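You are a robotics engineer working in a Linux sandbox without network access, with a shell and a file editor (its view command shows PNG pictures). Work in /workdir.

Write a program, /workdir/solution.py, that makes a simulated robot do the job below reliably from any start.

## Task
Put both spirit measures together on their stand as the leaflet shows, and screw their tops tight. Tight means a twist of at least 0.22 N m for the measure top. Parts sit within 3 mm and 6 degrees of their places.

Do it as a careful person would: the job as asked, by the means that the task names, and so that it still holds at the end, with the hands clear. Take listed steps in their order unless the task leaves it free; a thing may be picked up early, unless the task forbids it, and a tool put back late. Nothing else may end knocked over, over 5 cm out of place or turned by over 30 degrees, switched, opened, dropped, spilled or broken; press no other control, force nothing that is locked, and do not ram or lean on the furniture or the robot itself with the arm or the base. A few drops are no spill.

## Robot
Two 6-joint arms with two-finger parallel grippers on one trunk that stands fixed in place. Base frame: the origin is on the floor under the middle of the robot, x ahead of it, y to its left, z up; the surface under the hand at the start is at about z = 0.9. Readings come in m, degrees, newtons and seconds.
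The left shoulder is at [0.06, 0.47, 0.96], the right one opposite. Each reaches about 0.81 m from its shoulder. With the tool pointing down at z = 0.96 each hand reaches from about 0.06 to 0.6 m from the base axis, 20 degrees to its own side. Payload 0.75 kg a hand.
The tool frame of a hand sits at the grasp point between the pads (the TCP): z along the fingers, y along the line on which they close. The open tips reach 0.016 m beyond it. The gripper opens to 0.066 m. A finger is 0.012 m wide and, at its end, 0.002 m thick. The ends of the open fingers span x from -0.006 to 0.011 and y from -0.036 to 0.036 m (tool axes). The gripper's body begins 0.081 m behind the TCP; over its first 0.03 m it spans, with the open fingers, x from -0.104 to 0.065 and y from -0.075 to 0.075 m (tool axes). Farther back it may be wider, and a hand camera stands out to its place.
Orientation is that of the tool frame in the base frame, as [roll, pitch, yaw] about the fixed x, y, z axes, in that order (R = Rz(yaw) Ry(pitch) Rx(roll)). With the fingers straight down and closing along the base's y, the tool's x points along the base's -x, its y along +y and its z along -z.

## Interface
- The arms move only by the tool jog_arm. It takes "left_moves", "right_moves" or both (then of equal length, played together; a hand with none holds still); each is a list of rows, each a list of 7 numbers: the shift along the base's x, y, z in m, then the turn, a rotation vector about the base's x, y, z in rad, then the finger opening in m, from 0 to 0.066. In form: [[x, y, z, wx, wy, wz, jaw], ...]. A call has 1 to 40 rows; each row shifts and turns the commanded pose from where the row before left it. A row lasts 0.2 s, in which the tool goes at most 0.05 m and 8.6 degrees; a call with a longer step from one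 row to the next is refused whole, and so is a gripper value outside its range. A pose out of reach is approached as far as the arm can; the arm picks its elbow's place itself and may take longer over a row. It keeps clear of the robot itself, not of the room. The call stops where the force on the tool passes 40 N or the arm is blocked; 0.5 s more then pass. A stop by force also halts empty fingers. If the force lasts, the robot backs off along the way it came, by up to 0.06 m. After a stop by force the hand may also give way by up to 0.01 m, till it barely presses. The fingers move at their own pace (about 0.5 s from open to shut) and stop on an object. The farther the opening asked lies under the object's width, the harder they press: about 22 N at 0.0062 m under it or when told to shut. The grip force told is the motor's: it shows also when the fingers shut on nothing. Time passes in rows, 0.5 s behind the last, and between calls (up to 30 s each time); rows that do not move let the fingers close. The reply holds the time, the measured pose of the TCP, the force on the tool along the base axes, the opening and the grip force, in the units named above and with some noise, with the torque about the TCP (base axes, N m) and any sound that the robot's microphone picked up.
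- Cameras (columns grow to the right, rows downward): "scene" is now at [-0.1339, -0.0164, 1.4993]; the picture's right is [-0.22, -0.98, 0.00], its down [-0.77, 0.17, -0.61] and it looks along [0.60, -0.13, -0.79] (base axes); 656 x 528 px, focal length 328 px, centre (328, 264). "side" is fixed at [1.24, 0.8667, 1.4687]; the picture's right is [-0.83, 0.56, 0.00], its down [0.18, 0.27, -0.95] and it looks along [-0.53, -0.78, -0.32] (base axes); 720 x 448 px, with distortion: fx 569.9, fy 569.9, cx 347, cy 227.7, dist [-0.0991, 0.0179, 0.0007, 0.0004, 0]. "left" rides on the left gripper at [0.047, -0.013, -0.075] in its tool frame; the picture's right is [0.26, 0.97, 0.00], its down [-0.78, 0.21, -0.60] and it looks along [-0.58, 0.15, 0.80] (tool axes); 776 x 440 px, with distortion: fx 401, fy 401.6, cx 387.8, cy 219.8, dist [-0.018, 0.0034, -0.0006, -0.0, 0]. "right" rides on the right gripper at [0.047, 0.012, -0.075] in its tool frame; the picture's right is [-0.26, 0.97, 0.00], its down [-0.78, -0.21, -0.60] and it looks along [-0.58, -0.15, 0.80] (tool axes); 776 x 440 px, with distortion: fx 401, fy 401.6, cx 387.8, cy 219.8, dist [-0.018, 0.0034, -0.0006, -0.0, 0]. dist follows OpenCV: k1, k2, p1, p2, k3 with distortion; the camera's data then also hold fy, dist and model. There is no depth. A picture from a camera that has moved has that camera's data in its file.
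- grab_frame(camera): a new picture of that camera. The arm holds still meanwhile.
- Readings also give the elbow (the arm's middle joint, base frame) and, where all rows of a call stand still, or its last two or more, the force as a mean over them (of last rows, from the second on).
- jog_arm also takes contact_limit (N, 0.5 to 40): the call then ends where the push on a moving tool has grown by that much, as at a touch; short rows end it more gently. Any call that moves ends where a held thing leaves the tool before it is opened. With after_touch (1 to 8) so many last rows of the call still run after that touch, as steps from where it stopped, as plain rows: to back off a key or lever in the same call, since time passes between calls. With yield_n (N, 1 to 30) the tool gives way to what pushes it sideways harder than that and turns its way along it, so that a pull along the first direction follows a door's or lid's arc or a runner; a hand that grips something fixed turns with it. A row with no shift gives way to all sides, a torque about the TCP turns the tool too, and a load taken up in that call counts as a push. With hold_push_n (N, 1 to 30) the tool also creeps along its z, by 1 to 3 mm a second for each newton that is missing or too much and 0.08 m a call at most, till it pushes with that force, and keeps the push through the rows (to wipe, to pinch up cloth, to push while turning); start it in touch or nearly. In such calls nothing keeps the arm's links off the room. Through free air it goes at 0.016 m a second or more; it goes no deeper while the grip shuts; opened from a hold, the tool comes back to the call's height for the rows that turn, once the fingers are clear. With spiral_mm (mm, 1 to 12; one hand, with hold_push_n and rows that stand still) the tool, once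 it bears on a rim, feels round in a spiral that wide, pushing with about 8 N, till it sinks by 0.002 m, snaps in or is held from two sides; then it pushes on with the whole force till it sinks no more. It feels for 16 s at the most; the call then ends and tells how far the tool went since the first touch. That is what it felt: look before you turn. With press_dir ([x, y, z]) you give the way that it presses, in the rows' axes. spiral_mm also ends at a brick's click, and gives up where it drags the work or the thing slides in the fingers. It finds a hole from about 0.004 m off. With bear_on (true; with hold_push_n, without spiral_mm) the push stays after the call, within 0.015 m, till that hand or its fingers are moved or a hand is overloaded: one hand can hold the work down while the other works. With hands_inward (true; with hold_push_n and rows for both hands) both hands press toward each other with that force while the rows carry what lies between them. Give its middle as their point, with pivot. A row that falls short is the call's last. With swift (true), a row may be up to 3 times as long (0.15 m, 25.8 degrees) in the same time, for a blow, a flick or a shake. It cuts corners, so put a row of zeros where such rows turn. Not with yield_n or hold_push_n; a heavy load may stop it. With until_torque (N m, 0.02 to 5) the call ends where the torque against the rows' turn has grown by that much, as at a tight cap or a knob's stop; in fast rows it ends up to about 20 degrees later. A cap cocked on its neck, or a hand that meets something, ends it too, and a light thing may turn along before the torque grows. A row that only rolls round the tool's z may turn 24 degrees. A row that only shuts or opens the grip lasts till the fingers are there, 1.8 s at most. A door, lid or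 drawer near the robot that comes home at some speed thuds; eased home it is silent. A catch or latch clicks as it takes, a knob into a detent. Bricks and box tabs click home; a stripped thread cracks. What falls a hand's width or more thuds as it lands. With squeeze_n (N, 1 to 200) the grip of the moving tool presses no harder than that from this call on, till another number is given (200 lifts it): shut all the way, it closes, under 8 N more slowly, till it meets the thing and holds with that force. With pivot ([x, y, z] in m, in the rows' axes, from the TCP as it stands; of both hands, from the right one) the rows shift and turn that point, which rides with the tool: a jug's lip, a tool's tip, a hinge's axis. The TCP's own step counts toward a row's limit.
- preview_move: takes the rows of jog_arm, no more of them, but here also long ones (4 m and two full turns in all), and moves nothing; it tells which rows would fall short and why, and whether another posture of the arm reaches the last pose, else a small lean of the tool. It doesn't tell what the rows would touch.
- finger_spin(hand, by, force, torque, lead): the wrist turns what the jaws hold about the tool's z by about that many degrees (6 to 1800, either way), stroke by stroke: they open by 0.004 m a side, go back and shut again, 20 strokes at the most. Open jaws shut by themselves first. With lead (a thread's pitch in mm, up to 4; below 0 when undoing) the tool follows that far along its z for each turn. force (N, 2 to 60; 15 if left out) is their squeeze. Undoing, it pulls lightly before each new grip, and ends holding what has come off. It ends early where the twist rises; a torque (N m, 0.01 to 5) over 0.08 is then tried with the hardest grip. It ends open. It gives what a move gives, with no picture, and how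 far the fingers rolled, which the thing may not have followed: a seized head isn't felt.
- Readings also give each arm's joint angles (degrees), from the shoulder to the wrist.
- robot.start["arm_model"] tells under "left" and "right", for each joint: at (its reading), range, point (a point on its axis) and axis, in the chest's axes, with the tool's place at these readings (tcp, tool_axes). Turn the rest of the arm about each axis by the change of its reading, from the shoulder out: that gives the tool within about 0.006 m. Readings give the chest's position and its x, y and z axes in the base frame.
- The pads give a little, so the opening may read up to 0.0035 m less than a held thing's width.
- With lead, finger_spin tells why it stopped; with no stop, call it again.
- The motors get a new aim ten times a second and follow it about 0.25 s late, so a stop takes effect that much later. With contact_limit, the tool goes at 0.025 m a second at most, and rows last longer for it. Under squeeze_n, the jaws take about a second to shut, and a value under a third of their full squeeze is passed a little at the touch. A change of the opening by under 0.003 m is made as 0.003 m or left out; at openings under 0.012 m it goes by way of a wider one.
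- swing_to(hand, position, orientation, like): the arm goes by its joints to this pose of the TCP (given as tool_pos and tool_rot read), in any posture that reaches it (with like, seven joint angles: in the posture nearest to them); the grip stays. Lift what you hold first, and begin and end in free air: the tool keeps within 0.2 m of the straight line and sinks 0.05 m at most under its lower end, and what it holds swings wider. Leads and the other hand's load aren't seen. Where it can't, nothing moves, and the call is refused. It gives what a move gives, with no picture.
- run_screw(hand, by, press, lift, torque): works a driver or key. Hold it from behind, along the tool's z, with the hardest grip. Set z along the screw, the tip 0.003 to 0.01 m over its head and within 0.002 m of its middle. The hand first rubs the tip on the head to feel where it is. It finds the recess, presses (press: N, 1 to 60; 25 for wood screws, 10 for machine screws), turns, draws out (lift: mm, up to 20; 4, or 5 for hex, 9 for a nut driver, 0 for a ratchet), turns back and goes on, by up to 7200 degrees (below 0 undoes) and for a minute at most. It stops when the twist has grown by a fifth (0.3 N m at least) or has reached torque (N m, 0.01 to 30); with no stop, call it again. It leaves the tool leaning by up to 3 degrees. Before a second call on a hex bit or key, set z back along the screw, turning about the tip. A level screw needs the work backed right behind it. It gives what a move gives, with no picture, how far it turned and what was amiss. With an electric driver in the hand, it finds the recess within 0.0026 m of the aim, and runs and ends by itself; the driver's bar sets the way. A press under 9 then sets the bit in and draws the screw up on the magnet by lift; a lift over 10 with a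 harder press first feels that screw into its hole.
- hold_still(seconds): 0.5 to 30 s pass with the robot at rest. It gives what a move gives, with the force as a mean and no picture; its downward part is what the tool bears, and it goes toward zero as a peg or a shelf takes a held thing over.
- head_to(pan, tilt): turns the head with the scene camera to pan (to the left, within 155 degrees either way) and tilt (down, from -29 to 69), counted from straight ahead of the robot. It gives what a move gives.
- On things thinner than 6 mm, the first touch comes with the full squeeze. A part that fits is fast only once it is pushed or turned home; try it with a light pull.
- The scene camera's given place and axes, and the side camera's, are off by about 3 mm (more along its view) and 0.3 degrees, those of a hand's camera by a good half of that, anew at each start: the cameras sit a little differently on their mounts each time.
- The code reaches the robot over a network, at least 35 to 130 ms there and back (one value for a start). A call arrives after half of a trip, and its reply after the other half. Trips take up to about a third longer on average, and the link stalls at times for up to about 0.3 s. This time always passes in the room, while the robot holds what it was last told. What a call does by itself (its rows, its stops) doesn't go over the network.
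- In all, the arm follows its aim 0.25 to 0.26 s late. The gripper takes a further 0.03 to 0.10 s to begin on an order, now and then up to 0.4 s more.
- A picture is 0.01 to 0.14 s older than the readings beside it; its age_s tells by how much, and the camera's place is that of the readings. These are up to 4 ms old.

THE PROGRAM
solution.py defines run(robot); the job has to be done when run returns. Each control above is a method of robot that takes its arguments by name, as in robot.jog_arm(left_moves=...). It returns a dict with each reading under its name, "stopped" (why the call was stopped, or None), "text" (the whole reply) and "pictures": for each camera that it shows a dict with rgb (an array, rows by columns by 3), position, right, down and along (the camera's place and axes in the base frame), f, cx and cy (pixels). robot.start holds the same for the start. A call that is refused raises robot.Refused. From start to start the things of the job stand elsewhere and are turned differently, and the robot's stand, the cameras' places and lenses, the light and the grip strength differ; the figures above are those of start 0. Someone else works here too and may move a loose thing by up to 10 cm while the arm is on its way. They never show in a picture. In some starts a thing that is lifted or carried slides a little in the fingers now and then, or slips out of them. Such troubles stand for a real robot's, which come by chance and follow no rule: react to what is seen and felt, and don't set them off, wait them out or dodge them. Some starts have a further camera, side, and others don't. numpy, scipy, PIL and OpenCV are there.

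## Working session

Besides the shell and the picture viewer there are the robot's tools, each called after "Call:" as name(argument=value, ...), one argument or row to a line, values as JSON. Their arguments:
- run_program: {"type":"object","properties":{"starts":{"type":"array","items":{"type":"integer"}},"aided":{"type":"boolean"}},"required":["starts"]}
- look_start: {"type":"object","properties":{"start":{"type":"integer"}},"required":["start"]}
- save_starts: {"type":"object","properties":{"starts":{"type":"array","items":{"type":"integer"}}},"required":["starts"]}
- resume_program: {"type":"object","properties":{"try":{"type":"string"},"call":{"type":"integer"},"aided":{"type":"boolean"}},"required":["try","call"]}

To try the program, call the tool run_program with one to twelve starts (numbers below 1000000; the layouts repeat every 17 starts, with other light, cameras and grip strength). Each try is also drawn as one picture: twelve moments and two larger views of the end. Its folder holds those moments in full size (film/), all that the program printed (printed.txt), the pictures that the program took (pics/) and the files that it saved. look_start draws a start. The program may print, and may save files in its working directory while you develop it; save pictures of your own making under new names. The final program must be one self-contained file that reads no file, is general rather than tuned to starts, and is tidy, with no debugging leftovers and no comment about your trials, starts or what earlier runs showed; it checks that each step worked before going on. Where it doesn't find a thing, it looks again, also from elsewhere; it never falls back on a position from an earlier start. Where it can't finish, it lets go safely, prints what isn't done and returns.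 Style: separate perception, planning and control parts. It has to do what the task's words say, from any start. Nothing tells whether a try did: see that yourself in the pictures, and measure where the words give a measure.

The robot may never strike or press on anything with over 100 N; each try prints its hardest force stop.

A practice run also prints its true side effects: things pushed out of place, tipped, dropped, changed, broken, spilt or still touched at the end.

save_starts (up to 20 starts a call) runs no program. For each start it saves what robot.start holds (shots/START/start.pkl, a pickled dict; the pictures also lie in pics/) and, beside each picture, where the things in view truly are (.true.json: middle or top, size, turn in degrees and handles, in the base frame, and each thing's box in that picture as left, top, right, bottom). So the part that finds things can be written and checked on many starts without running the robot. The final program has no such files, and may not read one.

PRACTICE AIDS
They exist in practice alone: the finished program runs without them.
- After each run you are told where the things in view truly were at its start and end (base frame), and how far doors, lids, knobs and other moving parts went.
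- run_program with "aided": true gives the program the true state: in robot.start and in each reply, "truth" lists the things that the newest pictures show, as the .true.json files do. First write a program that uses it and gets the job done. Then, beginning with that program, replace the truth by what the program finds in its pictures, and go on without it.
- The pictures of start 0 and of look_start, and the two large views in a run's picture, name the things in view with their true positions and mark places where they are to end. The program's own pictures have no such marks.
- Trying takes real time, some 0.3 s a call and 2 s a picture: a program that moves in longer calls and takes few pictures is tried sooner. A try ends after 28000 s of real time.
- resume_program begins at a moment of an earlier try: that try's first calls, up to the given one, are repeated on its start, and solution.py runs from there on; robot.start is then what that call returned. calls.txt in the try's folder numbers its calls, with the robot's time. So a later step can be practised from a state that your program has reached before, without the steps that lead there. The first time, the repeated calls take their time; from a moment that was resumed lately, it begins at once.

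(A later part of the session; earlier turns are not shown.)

```bash
cd /workdir; cat src/d_world.py src/d_world2.py
```

```text
def on_table(place):
    place = np.asarray(place, float)
    return pose(place * (1, 1, 0) + (0, 0, TABLE), turn(2, place[..., 2]))


def place_of(frame):
    return np.r_[frame[:2, 3], heading(frame)]


def trail(place, rod, shift):
    """The places that the stand goes through when one rod is drawn along: it swings round like a trailer."""
    point, yaw, places = apply(on_table(place), rod.at(0))[:2], place[2], [place]
    count = int(np.ceil(length(shift) / 0.01))
    for _ in range(count):
        point = point + shift / count
        yaw += np.sign(rod.offset) * (shift / count) @ turn(2, yaw)[:2, 1] / 0.147
        places.append(np.r_[point - rod.offset * turn(2, yaw)[:2, 0], yaw])
    return places


def told_pose(reply, hand):
    rotation = Rotation.from_euler("xyz", reply[hand + "_tool_rot"], degrees=True)
    return pose(reply[hand + "_tool_pos"], rotation.as_matrix())


@dataclass(eq=False)
class Thing:
    """Something that stands on the table."""
    kind: Kind
    place: np.ndarray           # x, y and heading
    rest: np.ndarray            # its frame as seen from that place
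    rod: Rod = None             # the rod on which it has got stuck, if any

    @property
    def oriented(self):
        """Whether its heading shows."""
        return bool(self.kind.period) or abs(self.rest[2, 2]) < 0.99

    @property
    def on_rails(self):
        return self.rest is ON_RAILS

    @property
    def lift(self):
        """How far it has to be raised before it may be moved sideways."""
        return self.rod.summit(self.kind) + LEAD_IN - self.rest[2, 3] if self.rod else 0.035

    def distance(self, point):
        return length(self.place[:2] - point[:2])

    @property
    def frame(self):
        return on_table(self.place) @ self.rest


@dataclass
class Sighting:
    hand: str
    joints: np.ndarray
    thing: Thing                # None for the hand's own fingers
    frame: np.ndarray
    evidence: np.ndarray


class Rig:
    """Learns how the arms truly stand from what their cameras see.

    Each arm has 15 unknowns: six joint offsets, the shift of its shoulder, and the nudge of its
    camera on the hand. They are solved for together with the places of all things sighted.
    """

    SPREAD = np.r_[[0.02, 0.007, 0.007, 0.05, 0.025, 0.03], [4 * MM] * 3, [2 * MM] * 3, [0.004] * 3]
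    FLOOR = np.diag(np.r_[[0.15 * MM] * 3, [0.002] * 3] ** 2)

    def __init__(self, start):
        self.mount = {hand: inverse(told_pose(start, hand)) @ View(start["pictures"][hand]).told
                      for hand in HANDS}
        self.errors = {hand: np.zeros(15) for hand in HANDS}
        self.sightings = []

    def true_tool(self, hand, joints):
        errors = self.errors[hand]
        return forward_kinematics(SHOULDER[hand] + errors[6:9], joints + errors[:6])

    def joints_for(self, hand, tool):
        errors = self.errors[hand]
        return inverse_kinematics(SHOULDER[hand] + errors[6:9], tool) - errors[:6]

    def camera_on_hand(self, hand):
        return nudged(self.mount[hand], self.errors[hand][9:])

    def joints_of(self, view):
        return inverse_kinematics(SHOULDER[view.hand], view.told @ inverse(self.mount[view.hand]))

    def camera(self, view):
        if view.hand is None:
            return view.told
        return self.true_tool(view.hand, self.joints_of(view)) @ self.camera_on_hand(view.hand)

    def record(self, view, thing, fit):
        root = fit.evidence[:, :6]
        damping = np.linalg.cholesky(np.eye(6) + root @ self.FLOOR @ root.T)
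        self.sightings.append(Sighting(view.hand, self.joints_of(view), thing, fit.frame,
                                       np.linalg.solve(damping, fit.evidence)))

    def forget(self, thing):
        self.sightings = [s for s in self.sightings if s.thing is not thing]

    def _misfit(self, errors, places):
        """For each sighting, with its own row of unknowns: six residuals in standard deviations."""
        seen = self.sightings
        shoulders = np.array([SHOULDER[s.hand] for s in seen]) + errors[:, 6:9]
        tools = forward_kinematics(shoulders, np.array([s.joints for s in seen]) + errors[:, :6])
        cameras = tools @ nudged(np.array([self.mount[s.hand] for s in seen]), errors[:, 9:])
        frames = on_table(places) @ np.array([s.thing.rest if s.thing else np.eye(4) for s in seen])
        frames = np.where(np.array([s.thing is None for s in seen])[:, None, None], tools, frames)
        steps = difference(np.array([s.frame for s in seen]), inverse(cameras) @ frames)
        evidence = np.array([s.evidence for s in seen])
        return np.einsum("nij,nj->ni", evidence[..., :6], steps) - evidence[..., 6]

    def adjust(self, rounds=4):
        """Robust least squares over all sightings; returns how badly each of them fits."""
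        things = list(dict.fromkeys(s.thing for s in self.sightings))
        values = np.concatenate([self.errors[hand] for hand in HANDS]
                                + [thing.place if thing else np.zeros(3) for thing in things])
        columns = np.array([np.r_[15 * HANDS.index(s.hand) + np.arange(15),
                                  30 + 3 * things.index(s.thing) + np.arange(3)] for s in self.sightings])
        freedom = [(0.1, 0.1, 0.2 if thing and thing.oriented else 1e-6) for thing in things]
        stiffness = np.concatenate([self.SPREAD, self.SPREAD] + freedom) ** -2.0
        for tolerance in np.geomspace(3.0 ** (rounds - 2), 3, rounds):
            own = values[columns]
            misfit = self._misfit(own[:, :15], own[:, 15:])
            slopes = np.zeros((len(own), 6, len(values)))
            for k, probe in enumerate(np.eye(18) * 1e-6):
                changed = self._misfit(own[:, :15] + probe[:15], own[:, 15:] + probe[15:])
                slopes[np.arange(len(own)), :, columns[:, k]] = (changed - misfit) / 1e-6
            weights = 1 / np.sqrt(1 + (length(misfit) / tolerance) ** 2)
            slopes = (slopes * weights[:, None, None]).reshape(-1, len(values))
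            pull = slopes.T @ (misfit * weights[:, None]).ravel()
            pull[:30] += stiffness[:30] * values[:30]
            values = values - np.linalg.solve(slopes.T @ slopes + np.diag(stiffness), pull)
        self.errors = dict(zip(HANDS, values[:30].reshape(2, 15)))
        for thing, place in zip(things, values[30:].reshape(-1, 3)):
            if thing:
                thing.place = place
        return length(self._misfit(values[columns][:, :15], values[columns][:, 15:]))


class Bench:
    """What is known about the table: the stand, the parts on its rods, and the loose parts."""

    def __init__(self, rig):
        self.rig = rig
        self.stand = None
        self.loose = []
        self.stacks = {rod: [] for rod in RODS}
        self.holders = []       # places of the rails on which the seal rings are laid out
        self.bare = None        # points where the table may be used
        self.unknown = None     # points where it may not
        self.span = 0.605       # how far to either side the room is known to be free

    @contextmanager
    def supposing(self, thing, place):
        """Lets a thing stand upright at another place for a while."""
        before = thing.place, thing.rest
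        thing.place, thing.rest = place, UPRIGHT
        try:
            yield
        finally:
            thing.place, thing.rest = before

    def seen_from(self, view, frame):
        return inverse(self.rig.camera(view)) @ frame

    def assembly(self):
        """The shape of the stand with the parts on its rods, but for the clear ones."""
        return STAND.shape + [solid for rod in RODS for kind in self.stacks[rod] if kind is not rod.chamber
                              for solid in moved(kind.shape, rod.at(rod.seats[kind]))]

    def behind_stand(self, view):
        """The view, with the stand and its parts counted among what blocks it."""
        return view.behind(self.assembly(), self.seen_from(view, self.stand.frame))

    def behind_others(self, view, thing):
        """The view, with the stand and the neighbours of a thing counted among what blocks it."""
        view = self.behind_stand(view)
        for other in self.loose:
            if other is not thing and other.distance(thing.place) < 0.12:
                view = view.behind(other.kind.envelope, self.seen_from(view, other.frame))
        return view

    def of_kind(self, kind):
        return [thing for thing in self.loose if thing.kind is kind]

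    def missing(self, kind):
        return kind.count - len(self.of_kind(kind)) - sum(kind in stack for stack in self.stacks.values())

    # ---- the stand

    def find_stand(self, view):
        """Searches the table for the stand; one that was known keeps facing the same way."""
        finds = search_table(view, self.rig.camera(view), STAND, UPRIGHT, (0.2, -0.4), (0.75, 0.4), keep=3)
        if not finds or finds[0][0] < (0.45 if self.stand else 0.7):
            return False
        place = finds[0][1].place
        if self.stand:
            place[2] = self.stand.place[2] + wrap(place[2] - self.stand.place[2], np.pi)
        self.stand = Thing(STAND, place, UPRIGHT)
        return True

    def learn_fingers(self, view):
        """Sights the hand's own fingers, which tells how the camera sits on it."""
        frame = inverse(self.rig.camera_on_hand(view.hand))
        fit = locate(view.unblocked(), [FingerTips(view.opening)], frame, doubt_of(frame, 2 * MM, 0.004))
        if fit.support > 0.7:
            self.rig.record(view, None, fit)
            self.rig.adjust()

    def learn_arm(self, view):
        """Sights the stand with an arm whose errors may still be large."""
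        frame = self.seen_from(view, self.stand.frame)
        swing = np.vstack([np.cross(np.eye(3), frame[:3, 3] + (0, 0, 0.08)).T, np.eye(3)])
        known = any(s.hand == view.hand and s.thing for s in self.rig.sightings)
        doubt = swing @ swing.T * (0.02 if known else 0.035) ** 2 + doubt_of(frame, 0.005, 0.003, 0.02)
        fit = locate(view, STAND.shape, frame, doubt, trials=12000)
        if fit.support > 0.6:
            self.rig.record(view, self.stand, fit)
            self.rig.adjust(6)
        return fit.support > 0.6

    def face_stand(self, views):
        """Settles which of the rods is the tall one; tells whether the stand had to be turned round."""
        tip = [Tube(SHORT_ROD.tip / MM + 3, TALL_ROD.tip / MM, 3)]
        lead = 0
        for view in views:
            for side in (1, -1):
                frame = self.seen_from(view, self.stand.frame @ pose((side * TALL_ROD.offset, 0, 0)))
                fit = fit_shape(view, tip, frame, doubt_of(frame, 0.5 * MM, 0.005), (4, 3, 2))
                lead += side * (fit.support - 0.4) * (fit.share > 0.6)
        self.stand.place[2] += np.pi * (lead < 0)
        return lead < 0

    def fit_stand(self, view, shift, spin):
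        frame = self.seen_from(view, self.stand.frame)
        doubt = doubt_of(frame, (shift, shift, 0.7 * MM), 0.2 * DEG, spin)
        return locate(view, self.assembly(), frame, doubt, trials=int(400 * shift / MM), starts=2 + (shift > 3 * MM))

    def rods_moved(self, view, fit):
        """By how much a fit has the rods away from where they were thought to be."""
        rods = [rod.at(0.1) for rod in RODS]
        return length((apply(self.rig.camera(view) @ fit.frame, rods) - apply(self.stand.frame, rods))[:, :2]).max()

    def track_stand(self, view):
        """Sights the stand near its known place; tells whether it is there."""
        fit = self.fit_stand(view, 1.5 * MM, 0.7 * DEG)
        if fit.support < 0.6:
            fit = max(fit, self.fit_stand(view, 10 * MM, 7 * DEG), key=lambda fit: fit.support)
        if fit.support < 0.5 or fit.share < 0.4:
            return False
        if self.rods_moved(view, fit) > 1.5 * MM:
            self.stand = Thing(STAND, place_of(self.rig.camera(view) @ fit.frame), UPRIGHT)
        self.rig.record(view, self.stand, fit)
        self.rig.adjust(3)
        return True

    def stand_in_place(self, view):
        """Whether a picture that shows only some of the stand agrees with its known place."""
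        fit = self.fit_stand(view, 1.5 * MM, 0.7 * DEG)
        return fit.share < 0.1 or fit.support > 0.3 and self.rods_moved(view, fit) < 6 * MM

    def dragged(self, rod, shift):
        self.stand = Thing(STAND, trail(self.stand.place, rod, shift)[-1], UPRIGHT)

    def sight_mounted(self, view, kind, rod):
        """Fits a part on its rod, seated or not: its merit, and its frame as seen from its seat."""
        seat = self.seen_from(view, self.stand.frame @ pose(rod.at(rod.seats[kind])))
        view, spin = self.behind_stand(view), 6 * DEG if kind.period else 0.01 * DEG
        tilt = 10 * DEG if kind is RING else 3 * DEG
        fit = locate(view, kind.shape, seat, doubt_of(seat, (0.7 * MM, 0.7 * MM, 2 * MM), 1.5 * DEG, spin), 800, 2)
        for lift in sorted({min(max(rim - rod.seats[kind], 0), 0.03) for rim in rod.rims(kind)} | {6 * MM}):
            doubt = doubt_of(seat, (1.5 * MM, 1.5 * MM, 4 * MM), tilt, 3 * spin)
            high = locate(view, kind.shape, seat @ pose((0, 0, lift)), doubt, 2000, 2)
            fit = high if high.support > fit.support + 0.08 and high.share > 0.3 else fit
        return fit.support / kind.contrast * (fit.share > 0.3), inverse(seat) @ fit.frame

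    def note_stuck(self, kind, rod, frame):
        """Counts a part that is on its rod, but not on its seat, among the loose ones."""
        frame = self.stand.frame @ pose(rod.at(rod.seats[kind])) @ frame
        self.loose.append(Thing(kind, place_of(frame), pose((0, 0, frame[2, 3] - TABLE)), rod))

    # ---- parts in the hand

    def sight_held(self, view, kind, held):
        """A held part's frame in the tool's axes as the picture has it, or None if it is not there."""
        camera = self.rig.camera_on_hand(view.hand)
        frame, axes = inverse(camera) @ held, inverse(camera)
        fits = []
        for shift, tilt in ((0.7 * MM, 1.2 * DEG), (3 * MM, 6 * DEG)):
            doubt = doubt_of(axes, (shift, 0.3 * MM, shift), (0.4 * DEG, tilt), 0.4 * DEG)
            doubt += doubt_of(frame, 0, 0, 2 * tilt * bool(kind.period))
            fits.append(locate(view, kind.gripped, frame, doubt, trials=1500, starts=2))
        steady, slid = fits
        return camera @ (slid if slid.support > steady.support + 0.08 else steady).frame

    # ---- loose parts

    def sight(self, view, thing, spread=3 * MM):
        """Fits a loose thing near its known place; returns the merit and the fit."""
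        spin = 4 * DEG if thing.oriented else 0.01 * DEG
        doubt = doubt_of(self.seen_from(view, pose()), (spread, spread, 1.5 * MM), 0.5 * DEG, spin)
        fit = locate(view, thing.kind.shape, self.seen_from(view, thing.frame), doubt, trials=500, starts=1)
        return merit_of(view, thing, fit), fit

    def seen_in_place(self, view, thing):
        """The fit of a thing whose outline shows at its known place, or None."""
        _, fit = self.sight(self.behind_others(view, thing), thing)
        return fit if fit.support > 0.6 * thing.kind.contrast and fit.share > 0.3 else None

    def confirm(self, view, thing):
        """Sights a thing from close by; if it is not there, it is struck off."""
        fit = self.seen_in_place(view, thing)
        if fit is None:
            self.loose.remove(thing)
            return False
        if thing.distance((self.rig.camera(view) @ fit.frame @ inverse(thing.rest))[:3, 3]) > 2 * MM:
            self.rig.forget(thing)
        if not thing.rod:
            self.rig.record(view, thing, fit)
            self.rig.adjust(3)
        return True

    def review(self, view, point):
        """Looks for parts that have been moved into the surroundings of a point; tells whether there are any."""
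        camera, free, changed = self.rig.camera(view), self.behind_stand(view), False
        for thing in [thing for thing in self.loose if thing.distance(point) < 0.2 and not thing.rod]:
            low = np.maximum(point[:2] - 0.1, thing.place[:2] - 0.11)
            high = np.minimum(point[:2] + 0.1, thing.place[:2] + 0.11)
            for merit, found in search_table(free, camera, thing.kind, thing.rest, low, high, keep=3):
                strange = all(other.distance(found.place) > 0.015 for other in self.loose)
                if merit > 0.8 and strange and not self.seen_in_place(view, thing):
                    self.rig.forget(thing)
                    thing.place, changed = found.place, True
        return changed

    def discover(self, views, low, high, kinds=PARTS):
        """Adds the parts that are missing and that the views agree on."""
        views = [self.behind_stand(view) for view in views]
        finds = [find for view in views for kind in kinds if self.missing(kind) for rest in rests_of(kind)
                 for find in search_table(view, self.rig.camera(view), kind, rest, low, high) if find[0] > 0.55]
        looks = {}
        for _, thing in sorted(finds, key=lambda find: -find[0]):
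            if not any(other.kind is thing.kind and other.rest is thing.rest and other.distance(thing.place) < 0.012
                       for other in looks):
                looks[thing] = []
        for view, thing in itertools.product(views, looks):
            frame = self.seen_from(view, thing.frame)
            if length(frame[:3, 3]) < 0.55 and view.shows(apply(frame, thing.kind.skin)).mean() > 0.6:
                looks[thing].append((view, *self.sight(view, thing)))
        for thing in sorted(looks, key=lambda thing: -rating(looks[thing])):
            room = all(other.distance(thing.place) > min(other.kind.radius, 0.02) + 0.012 for other in self.loose)
            if rating(looks[thing]) > 0.62 and room and self.missing(thing.kind):
                self.loose.append(thing)
                for view, merit, fit in looks[thing]:
                    if merit > 0.7:
                        self.rig.record(view, thing, fit)
        self.rig.adjust(5)
        self.span = max([self.span] + [abs(thing.place[1]) + 0.065 for thing in self.loose])
        self._note_holders()

    def _note_holders(self):
        rings = [thing.place[:2] for thing in self.loose if thing.on_rails]
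        along = self.holders[0][2] if self.holders else np.pi / 2
        if len(rings) == 2:
            self.holders, along = [], np.arctan2(*(rings[0] - rings[1])[::-1])
        self.holders += [np.r_[ring, along] for ring in rings
                         if all(length(ring - place[:2]) > 0.01 for place in self.holders)]

    def covers(self, view, points):
        """Which of some points of the table the view shows well enough to find a part there."""
        into, view = inverse(self.rig.camera(view)), self.behind_stand(view)
        corners = np.array([(1, 1, 0), (1, -1, 1), (-1, -1, 0), (-1, 1, 1)]) * 0.018
        return np.all([view.shows(apply(into, points + corner)) for corner in corners]
                      + [length(apply(into, points)) < 0.42], 0)

    def chart(self, views):
        """Marks out the bare table among the parts."""
        known = np.vstack([apply(thing.frame, thing.kind.skin)[:, :2] for thing in self.loose + [self.stand]])
        grid = np.stack(np.meshgrid(np.arange(10, 85), np.arange(-85, 86)), -1).reshape(-1, 2) * 0.01
        middles = [thing.place[:2] for thing in self.loose] + list(apply(self.stand.frame, STAND.skin)[:, :2])
        sides = ConvexHull(middles).equations
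        among = (grid @ sides[:, :2].T + sides[:, 2]).max(1) < 0.022
        plain = cKDTree(known).query(grid)[0] < 0.02
        for view in views:
            points = apply(inverse(self.rig.camera(view)), np.c_[grid, np.full(len(grid), TABLE)])
            tints = view.tints_at(points)
            plain |= view.shows(points) & (points[:, 2] > 0.05) & (tints[:, 0] > -0.5) & (length(tints[:, 1:]) < 0.06)
        self.bare, self.unknown = grid[among & plain], grid[~(among & plain)]


def seated(kind, frame):
    """Whether a part's frame, as seen from its seat, is low, level and straight enough."""
    askew = abs(wrap(heading(frame), kind.period)) if kind.period else 0
    return frame[2, 3] < 2.5 * MM and frame[2, 2] > np.cos(6 * DEG) and askew < 4 * DEG


def rating(looks):
    """The mean merit of some looks at a thing, the near and free ones counting most."""
    merits = [merit for _, merit, _ in looks] + [0.4]
    return np.average(merits, weights=[fit.share * 0.3 / length(fit.frame[:3, 3]) for _, _, fit in looks] + [0.25])


def rests_of(kind):
    return [ON_RAILS, UPRIGHT] if kind is RING else [UPRIGHT]
```

```bash
cd /workdir; cat src/f_arm.py src/b_models.py; cat tools/harness.py
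```

```text
# ======================================================================================
# Control
# ======================================================================================

class Setback(Exception):
    """Something did not go as planned; it is worth another try."""


class Stuck(Exception):
    """The job cannot be finished."""


class Arm:
    """Moves one arm through true poses, making up for the sag and the friction of its joints."""

    PLAY = np.array([3.0, 15.0, 6.0, 2.0, 3.0, 2.0]) * 1e-3    # command needed to start a joint

    def __init__(self, robot, rig, hand):
        self.robot, self.rig, self.hand = robot, rig, hand
        self.reply = robot.start
        self.command = told_pose(self.reply, hand)
        self.slack = np.zeros(6)
        self.opening = FULL_OPENING
        self.load = ()          # the kind of the part in the fingers, and its frame in the tool's axes
        self.parked = False

    @property
    def joints(self):
        return inverse_kinematics(SHOULDER[self.hand], told_pose(self.reply, self.hand))

    @property
    def tool(self):
        return self.rig.true_tool(self.hand, self.joints)

    @property
    def part(self):
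        """The frame of the part that it holds."""
        return self.tool @ self.load[1]

    @property
    def gap(self):
        return self.reply[self.hand + "_finger_gap"]

    @property
    def lead(self):
        """By how much the command is ahead of the hand."""
        return difference(told_pose(self.reply, self.hand), self.command)

    def accept(self, reply, restart=False):
        """Takes in a reply; after a stop the robot commands the pose that it has reached."""
        self.reply, self.parked = reply, False
        if restart or reply["stopped"]:
            self.command, self.slack = told_pose(reply, self.hand), np.zeros(6)

    def jog(self, rows, **options):
        moves = [[*map(float, row), float(self.opening)] for row in rows]
        self.accept(self.robot.jog_arm(**{self.hand + "_moves": moves}, **options), "hold_push_n" in options)

    def follow(self, poses, rest=1, **options):
        """Goes through closely spaced poses."""
        shoulder, previous, rows = SHOULDER[self.hand], self.joints, []
        sag = inverse_kinematics(shoulder, self.command) - previous - self.slack
        for joints in self.rig.joints_for(self.hand, np.array(poses)):
            self.slack = np.clip(self.slack + 12 * wrap(joints - previous), -self.PLAY, self.PLAY)
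            command = forward_kinematics(shoulder, joints + sag + self.slack)
            step = difference(self.command, command)
            count = int(max(length(step[:3]) / 0.048, length(step[3:]) / (8.4 * DEG))) + 1
            rows += [step / count] * count
            self.command, previous = command, joints
        rows += [np.zeros(6)] * rest
        for first in range(0, len(rows), 40):
            self.jog(rows[first:first + 40], **options)
            if self.reply["stopped"]:
                raise Setback(self.reply["stopped"])

    def move(self, target, pace=0.02, rest=1, **options):
        """Goes along a straight line, by pace in each row."""
        self.follow(between(self.tool, target, pace)[1:], rest, **options)

    def settle(self, target, point, margin, tries=5):
        """Swings the wrist alone, which sticks least, until a point of the tool is over its place in the target."""
        for _ in range(tries):
            tool = self.tool
            wrist, nose = apply(tool, [(0, 0, -WRIST_TO_TCP), point])
            miss = (apply(target, point) - nose)[:2]
            if length(miss) < margin:
                break
            if length(miss) > 4 * MM:
                self.move(target, rest=2)
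                continue
            swing = Rotation.from_rotvec(np.array([-miss[1], miss[0], 0]) / (nose - wrist)[2]).as_matrix()
            self.follow([pose(wrist + swing @ (tool[:3, 3] - wrist), swing @ tool[:3, :3])])

    def ease(self, lead):
        """Takes the command back to a lead that it had before, so that the hand stops pushing."""
        self.jog([(lead - self.lead) / 3] * 3)

    def set_fingers(self, opening, **options):
        self.opening = min(opening, FULL_OPENING)
        self.jog([np.zeros(6)] * 2, **options)

    def press(self, force, **options):
        """Creeps straight down until it pushes with a force."""
        self.jog([np.zeros(6)] * 2, hold_push_n=force, press_dir=[0, 0, -1], **options)

    def spin(self, angle, torque, pitch):
        """Turns what is between the fingers and lets go; tells how far, and whether the torque was reached."""
        reply = self.robot.finger_spin(hand=self.hand, by=float(angle / DEG), torque=torque, lead=pitch)
        self.accept(reply, True)
        self.opening = FULL_OPENING
        return abs(reply["fingers rolled"]) * DEG, "rose to the torque" in (reply["stopped"] or "")

    def look(self):
        view = View(self.robot.grab_frame(camera=self.hand)["pictures"][self.hand], self.hand, self.gap)
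        view.blockers.append((blinkers(self.gap), inverse(self.rig.camera_on_hand(self.hand))))
        return view


# ======================================================================================
# Models of the gripper, the parts and the stand
# ======================================================================================

FULL_OPENING = 0.066
PAD = np.array([3, 0, 10]) * MM         # middle of the pads, in the tool's axes
LENS = np.array([47, 0, -75]) * MM      # about where the hand's camera is
FINGER_CORNERS = [(-1.7, 0, 16), (7.9, 0, 16), (-1.7, 2.7, 16), (7.9, 2.7, 16), (-33, 4, -81),
                  (28, 4, -81), (-33, 43, -81), (28, 43, -81)]
CARRIAGE_CORNERS = [(-15, 12, -38), (20, 12, -38), (-15, 90, -38), (20, 90, -38),
                    (-15, 2, -81), (30, 2, -81), (-15, 90, -81), (30, 90, -81)]
FINGER = {side: Hull(np.multiply(FINGER_CORNERS, (1, side, 1))) for side in (1, -1)}
CARRIAGE = {side: Hull(np.multiply(CARRIAGE_CORNERS, (1, side, 1))) for side in (1, -1)}
GRIPPER_BODY = [Box((-36, 40), (-75, 75), (-150, -81)), Box((-104, 0), (-45, 45), (-160, -104)),
                Box((30, 68), (-36, 36), (-120, -66)), Box((-45, 45), (-45, 45), (-245, -150))]
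FOREARM_RADIUS = 0.04


def fingers(opening):
    return [FINGER[side].moved(np.array([0, side * opening / 2, 0])) for side in (1, -1)]


def blinkers(opening):
    """All that blocks the view of a hand's own camera."""
    return fingers(opening) + [CARRIAGE[side].moved(np.array([0, side * opening / 2, 0]))
                               for side in (1, -1)]


class FingerTips:
    """The edges of the open fingers that stand out in the hand's own picture."""

    CORNERS = np.array([(-16.36, 4.03, -26.1), (-1.66, -0.17, 15.87), (7.91, -0.17, 15.87),
                        (7.91, 2.56, 15.87), (16.73, 20.2, -26.1)]) * MM

    def __init__(self, opening):
        sides = [(self.CORNERS + (0, opening / 2, 0)) * (1, side, 1) for side in (1, -1)]
        self.lines = [corners[[i, i + 1]] for corners in sides for i in (0, 1, 3)]

    def edges(self, eye, step):
        return along_lines(self.lines, step)

    def hides(self, points, eye):
        return np.zeros(len(points), bool)


@dataclass(eq=False)
class Kind:
    """A sort of part. Its frame is the middle of its underside, with z along its bore."""
    name: str
    shape: list
    grip: tuple                 # height and width at which it is gripped, in millimetres
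    colour: tuple               # log brightness, redness and yellowness against the table
    spread: tuple               # how much these vary
    contrast: float = 0.75      # share of its outline that shows as edges
    count: int = 2
    period: float = 0.0         # turn after which it looks the same again; 0 if it is round
    squash: float = 1.0         # share of its width that is left of it in a grip

    def __post_init__(self):
        self.skin = skin(self.shape, 4 * MM)
        self.height = self.skin[:, 2].max()
        self.radius = length(self.skin[:, :2]).max()
        self.width = self.grip[1] * MM
        self.girth = 2 * max(solid.radius for solid in self.shape if isinstance(solid, Tube))
        self.gripped = self.shape if self.squash == 1 else [Oval(self.shape[0], self.squash)]
        self.envelope = [Hull(self.skin * (1, self.squash, 1) / MM)]
        core = self.skin[length(self.skin[:, :2]) < (0.013 if self.period == np.pi else 0.033)]
        inward = (0.7, 0.7, 1) if self.height > 0.01 else 1
        self.probes = core[np.linspace(0, len(core) - 1, 14).astype(int)] * inward


BLACK = (-1.33, 0.025, 0.055), (0.22, 0.025, 0.035)
GLASSY = (-0.26, -0.07, -0.042), (0.12, 0.018, 0.022)
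BAR = Kind("push bar", [Tube(0, 12, 12, bore=7), Box((12, 42), (-3.4, 3.4), (2.5, 9.5)),
                        Box((-42, -12), (-3.4, 3.4), (2.5, 9.5))], (8, 24), *BLACK, 0.7, period=np.pi)
SPRING = Kind("spring", [Tube(0, 18, 8.9, bore=7)], (9, 18), (-0.48, -0.01, -0.01), (0.14, 0.015, 0.014), 0.7)
BODY = Kind("valve body", [Tube(0, 8.5, 13.5, 21.1, 3.4), Tube(8.5, 14, 21.1, bore=3.4),
                           Tube(14, 23, 16.4, bore=3.4), Tube(23, 26, 16.4, 14.5, 3.4)], (22.5, 32.8), *BLACK)
RING = Kind("seal ring", [Tube(0, 5, 21.2, bore=17)], (4, 42.4), (-0.97, 0.85, 0.5), (0.2, 0.22, 0.16), 0.85,
            squash=0.5)
PLUNGER = Kind("plunger", [Tube(0, 4.5, 10.8, bore=3.4), Tube(4.5, 20, 6.9, bore=3.4)], (14.5, 13.8),
               (-0.32, 0.0, 0.022), (0.14, 0.015, 0.014), 0.8)
SHORT_CHAMBER = Kind("short chamber", [Tube(0, 42, 20.2, bore=16.7, clear=True)], (22, 40.4), *GLASSY, 0.55, 1)
TALL_CHAMBER = Kind("tall chamber", [Tube(0, 68, 20.2, bore=16.7, clear=True)], (30, 40.4), *GLASSY, 0.55, 1)
TOP = Kind("measure top", [Tube(0, 13, 22.2), Tube(13, 35.6, 6.9)], (9.5, 44.4), *BLACK)
CORK = Kind("cork collar", [Tube(0, 21, 12.4, 10.1, 7.2)], (9, 24), (-0.78, 0.23, 0.41), (0.18, 0.05, 0.08), 0.85)
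PARTS = [BAR, SPRING, BODY, RING, PLUNGER, SHORT_CHAMBER, TALL_CHAMBER, TOP, CORK]
UPRIGHT, ON_RAILS = pose(), pose((0, 0, 13 * MM))      # how parts rest; the rings are laid out on rails
RAILS = skin([Box((-14, 14), (-27, 27), (0, 13))], 4 * MM)
SLEEVE_TOP, SPIGOT_TOP = 52 * MM, 79 * MM
LEAD_IN = 12 * MM               # by how much a part clears a rod before it is lowered onto it


@dataclass(eq=False)
class Rod:
    name: str
    offset: float               # from the middle of the stand, along its length
    tip: float                  # height of its end above the table
    chamber: Kind

    def __post_init__(self):
        lid = 72 * MM + self.chamber.height
        self.seats = {BAR: 22 * MM, SPRING: 34.5 * MM, BODY: 53 * MM, RING: 67 * MM, PLUNGER: SPIGOT_TOP,
                      self.chamber: 72 * MM, TOP: lid, CORK: lid + 13 * MM}
        self.shape = moved([Tube(22, 52, 6.5), Tube(52, self.tip / MM - 0.3, 3)], self.at(0))

    def at(self, height):
        """A point on this rod, in the frame of the stand."""
        return np.array([self.offset, 0, height])

    def rims(self, kind):
        """The heights of the edges on which a part can catch on its way down."""
        if kind in (BAR, SPRING):
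            return [self.tip, SLEEVE_TOP]
        if kind in (RING, self.chamber):
            return [SPIGOT_TOP]
        return [self.summit(kind)]

    def summit(self, kind):
        """The height over which a part has to be lifted."""
        return self.seats[TOP] + TOP.height if kind is CORK else self.tip


SHORT_ROD = Rod("25 ml", -52 * MM, 126 * MM, SHORT_CHAMBER)
TALL_ROD = Rod("50 ml", 52 * MM, 152 * MM, TALL_CHAMBER)
RODS = [SHORT_ROD, TALL_ROD]
STAND = Kind("measure stand", [Box((-94.8, 94.8), (-34.5, 34.5), (0, 21.8))] + SHORT_ROD.shape + TALL_ROD.shape,
             (38, 13), (-0.5, -0.03, -0.05), (0.6, 0.1, 0.1), count=1, period=2 * np.pi)
LEAFLET = [(kind, rod) for kind in PARTS for rod in RODS if kind in rod.seats]


"""Dev only: logging, overlays and checkpoints round the real program."""
import pickle,os,time,functools,traceback
import numpy as np,cv2,lib
from lib import *
from rec import Rec,say
np.set_printoptions(precision=1,suppress=True,linewidth=200)
def consts():
    C={('K',k.name):k for k in PARTS+[STAND]}|{('R',r.name):r for r in RODS}
    for k in PARTS:
        for i,r in enumerate(rests_of(k)): C['rest',k.name,i]=r
    return C
def save(obj,robot,name):
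    ids={id(v):k for k,v in consts().items()};ids[id(robot)]=('robot',)
    class P(pickle.Pickler):
        def persistent_id(s,o): return ids.get(id(o))
    with open(name+'.ck','wb') as f: P(f).dump(obj)
def restore(path,robot):
    C=consts()
    class U(pickle.Unpickler):
        def persistent_load(s,k): return robot if k==('robot',) else C[k]
    return U(open(path,'rb')).load()
def overlay(view,items,name=None,crop=None,zoom=1):
    im=cv2.resize(np.ascontiguousarray(view.picture.rgb[...,::-1]),None,fx=zoom,fy=zoom,interpolation=cv2.INTER_CUBIC)
    for shape,frame,col in items:
        p,n,s=view.outline(shape,frame,4.0)
        for u in view.project(apply(frame,p)): cv2.circle(im,tuple(int(v) for v in (u+.5)*zoom),0 if zoom<2 else 1,col,-1)
    if crop: im=im[crop[1]*zoom:crop[3]*zoom,crop[0]*zoom:crop[2]*zoom]
    if name: cv2.imwrite(name,im,[cv2.IMWRITE_JPEG_QUALITY,92])
    return im
G={};U=np.r_[[MM]*3,[DEG]*3]
def hook(cls,name,before=None,after=None):
    f=getattr(cls,name)
    @functools.wraps(f)
    def g(*a,**k):
        c=before(*a,**k) if before else None
        try: r=f(*a,**k)
        except (Setback,Stuck) as e:
            if not hasattr(e,'told'): e.told=1;log('!!',type(e).__name__,name,str(e)[:160])
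            raise
        if after: after(r,c,*a,**k)
        return r
    setattr(cls,name,g)
def log(*a): r=G['robot'];say(f"{r.n:4d} {r.clock:5.0f}",*a)
def shot(v,items,tag): overlay(v,items,f"o{G['robot'].n:04d}_{tag}.jpg")
def truth(kind,p,rad=.05):
    return [(t['centre'],t['yaw'],t['tilt']) for t in G['robot'].last.get('truth',[]) if t['name']==kind.name and length(np.array(t['centre'][:2])-p[:2])<rad]
def instrument():
    GREEN=(0,255,0);loc=lib.locate
    def locate(*a,**k): f=loc(*a,**k);G.setdefault('fits',[]).append(f);G['fits']=G['fits'][-4:];return f
    lib.locate=locate
    def ck(j,tag):
        if not j.loaded_arm(): save(j,G['robot'],f"c{G['robot'].n:04d}")
        log('==',tag)
    hook(Job,'mount',lambda j,k,r:k in j.bench.stacks[r] or ck(j,f'{k.name} {r.name}'))
    hook(Job,'bring_stand',lambda j:j.planner.within_reach(j.main,j.bench.stand.place,.003) or ck(j,'bring'))
    hook(Job,'survey',after=lambda r,c,j:log('survey',len(j.bench.loose),j.bench.stand.place*(1000,1000,1/DEG),f'cpu {time.process_time():.0f}'))
    hook(Job,'search',lambda j,k,*a:log('?? search',k.name),lambda r,c,j,k,*a:log('   found after',len(r),[(t.place*(1000,1000,1/DEG),t.rest[2,2:].round(3).tolist()) for t in j.bench.of_kind(k)]))
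    hook(Job,'pick_up',lambda j,p:log('pick',p.thing.kind.name,p.hand,p.thing.place[:2]*1000,stance_of(p.hand,p.frame@p.grasp)[3:]/DEG),lambda r,c,j,p:None)
    hook(Job,'set_down',after=lambda r,c,j,*a,**k:log('  down',j.bench.loose[-1].place[:2]*1000))
    hook(Job,'drag',lambda j,r,h,w,s:log('drag',h,r.name,s*1000) or j.bench.stand.place.copy(),lambda r,c,j,*a:log('  dragged',(j.bench.stand.place-c)*(1000,1000,1/DEG)))
    hook(Bench,'review',after=lambda r,c,b,v,p:r and (log('!! review: moved near',p[:2]*1000),shot(v,[(t.kind.shape,b.seen_from(v,t.frame),GREEN) for t in b.loose],'review')))
    hook(Arm,'accept',lambda a,r,*x:r['stopped'] and not x[0] and log('!! stop',r['stopped'][:100]) if x else 0)
    hook(Job,'put_on',lambda j,a,r:save(j,G['robot'],f"c{G['robot'].n:04d}p") if a.load[0] in (TOP,RING,CORK) else None)
    for n in ('advance','finish','look_at_load','shift_stand'): hook(Job,n)
    hook(Job,'draw_back',lambda j:log('  draw back'))
    def off(j,a):
        p=apply(inverse(j.bench.stand.frame),a.part[:3,3]);p[0]-=np.sign(p[0])*.052;return p/MM
    hook(Job,'pass_rim',lambda j,a,rim:off(j,a),lambda r,c,j,a,rim:log('  rim',f'{rim/MM:.0f}',c-(0,0,rim/MM),'->',off(j,a)-(0,0,rim/MM)))
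    hook(Job,'let_go',lambda j,a,r:log('  let go',off(j,a) if length(off(j,a)[:2])<20 else f'z {j.height_of(a)/MM:.1f}',f'gap {a.gap/MM:.1f}') if a.load else 0)
    def told(r,c,a,*x,**k):
        t=[l for l in a.reply['text'].split('\n') if not l.startswith(('left_','right_','chest','head','clock','right joints','left joints','stopped'))]
        log('  ~',f"{a.reply['clock']-c[0]:.0f}s dz {(a.tool[2,3]-c[1])/MM:.1f}",str(a.reply['stopped'])[:110],t)
    for n in ('press','spin'): hook(Arm,n,lambda a,*x,**k:(a.reply['clock'],a.tool[2,3]),told)
    def conf(r,c,b,v,t):
        f=G['fits'][-1];m=f.support/t.kind.contrast;log('  see',f'{m:.2f}',((b.rig.camera(v)@f.frame)[:3,3]-c[:3,3])/MM,'' if r else truth(t.kind,t.place,.15));shot(v,[(t.kind.shape,f.frame,GREEN)],'see')
    hook(Bench,'confirm',lambda b,v,t:t.frame,conf)
    def held(r,c,b,v,k,h):
        if r is None: log('  held NONE');shot(v,[],'held');return
        log('  held',*[f'{f.support:.2f}' for f in G['fits'][-2:]],difference(np.eye(4),inverse(h)@r)/U,f'gap {v.opening/MM:.1f}');shot(v,[(k.gripped,inverse(b.rig.camera_on_hand(v.hand))@r,GREEN)],'held')
    hook(Bench,'sight_held',after=held)
    def st(r,c,b,v,s,sp): log('  stand',f'{s/MM:.0f}mm sup {r.support:.2f} share {r.share:.2f} off {b.rods_moved(v,r)/MM:.1f}',f'yaw {wrap(heading(b.rig.camera(v)@r.frame)-b.stand.place[2])/DEG:.1f}');shot(v,[(b.assembly(),r.frame,(0,0,255))],'stand')
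    hook(Bench,'fit_stand',after=st)
    def mo(r,c,b,v,k,rod,*a,**kw):
        log('  seat',f'{r[0]:.2f}',difference(np.eye(4),r[1])/U,truth(k,apply(b.stand.frame,rod.at(0)),.03));shot(b.behind_stand(v),[(k.shape,b.seen_from(v,b.stand.frame@pose(rod.at(rod.seats[k])))@r[1],GREEN)],'seat')
    hook(Bench,'sight_mounted',after=mo)
def main(robot,checkpoint=None,body=None):
    robot=G['robot']=Rec(robot);instrument()
    if checkpoint:
        job=restore('/workdir/runs/'+checkpoint+'.ck',robot);robot.n=int(os.path.basename(checkpoint)[1:5])
        Job.__init__=lambda j,r:j.__dict__.update(job.__dict__);Job.survey=lambda j:None
    if body: Job.work=body
    try: lib.run(robot)
    except Exception: say(traceback.format_exc());print('CRASH')
    log('end',f'cpu {time.process_time():.0f}')
```

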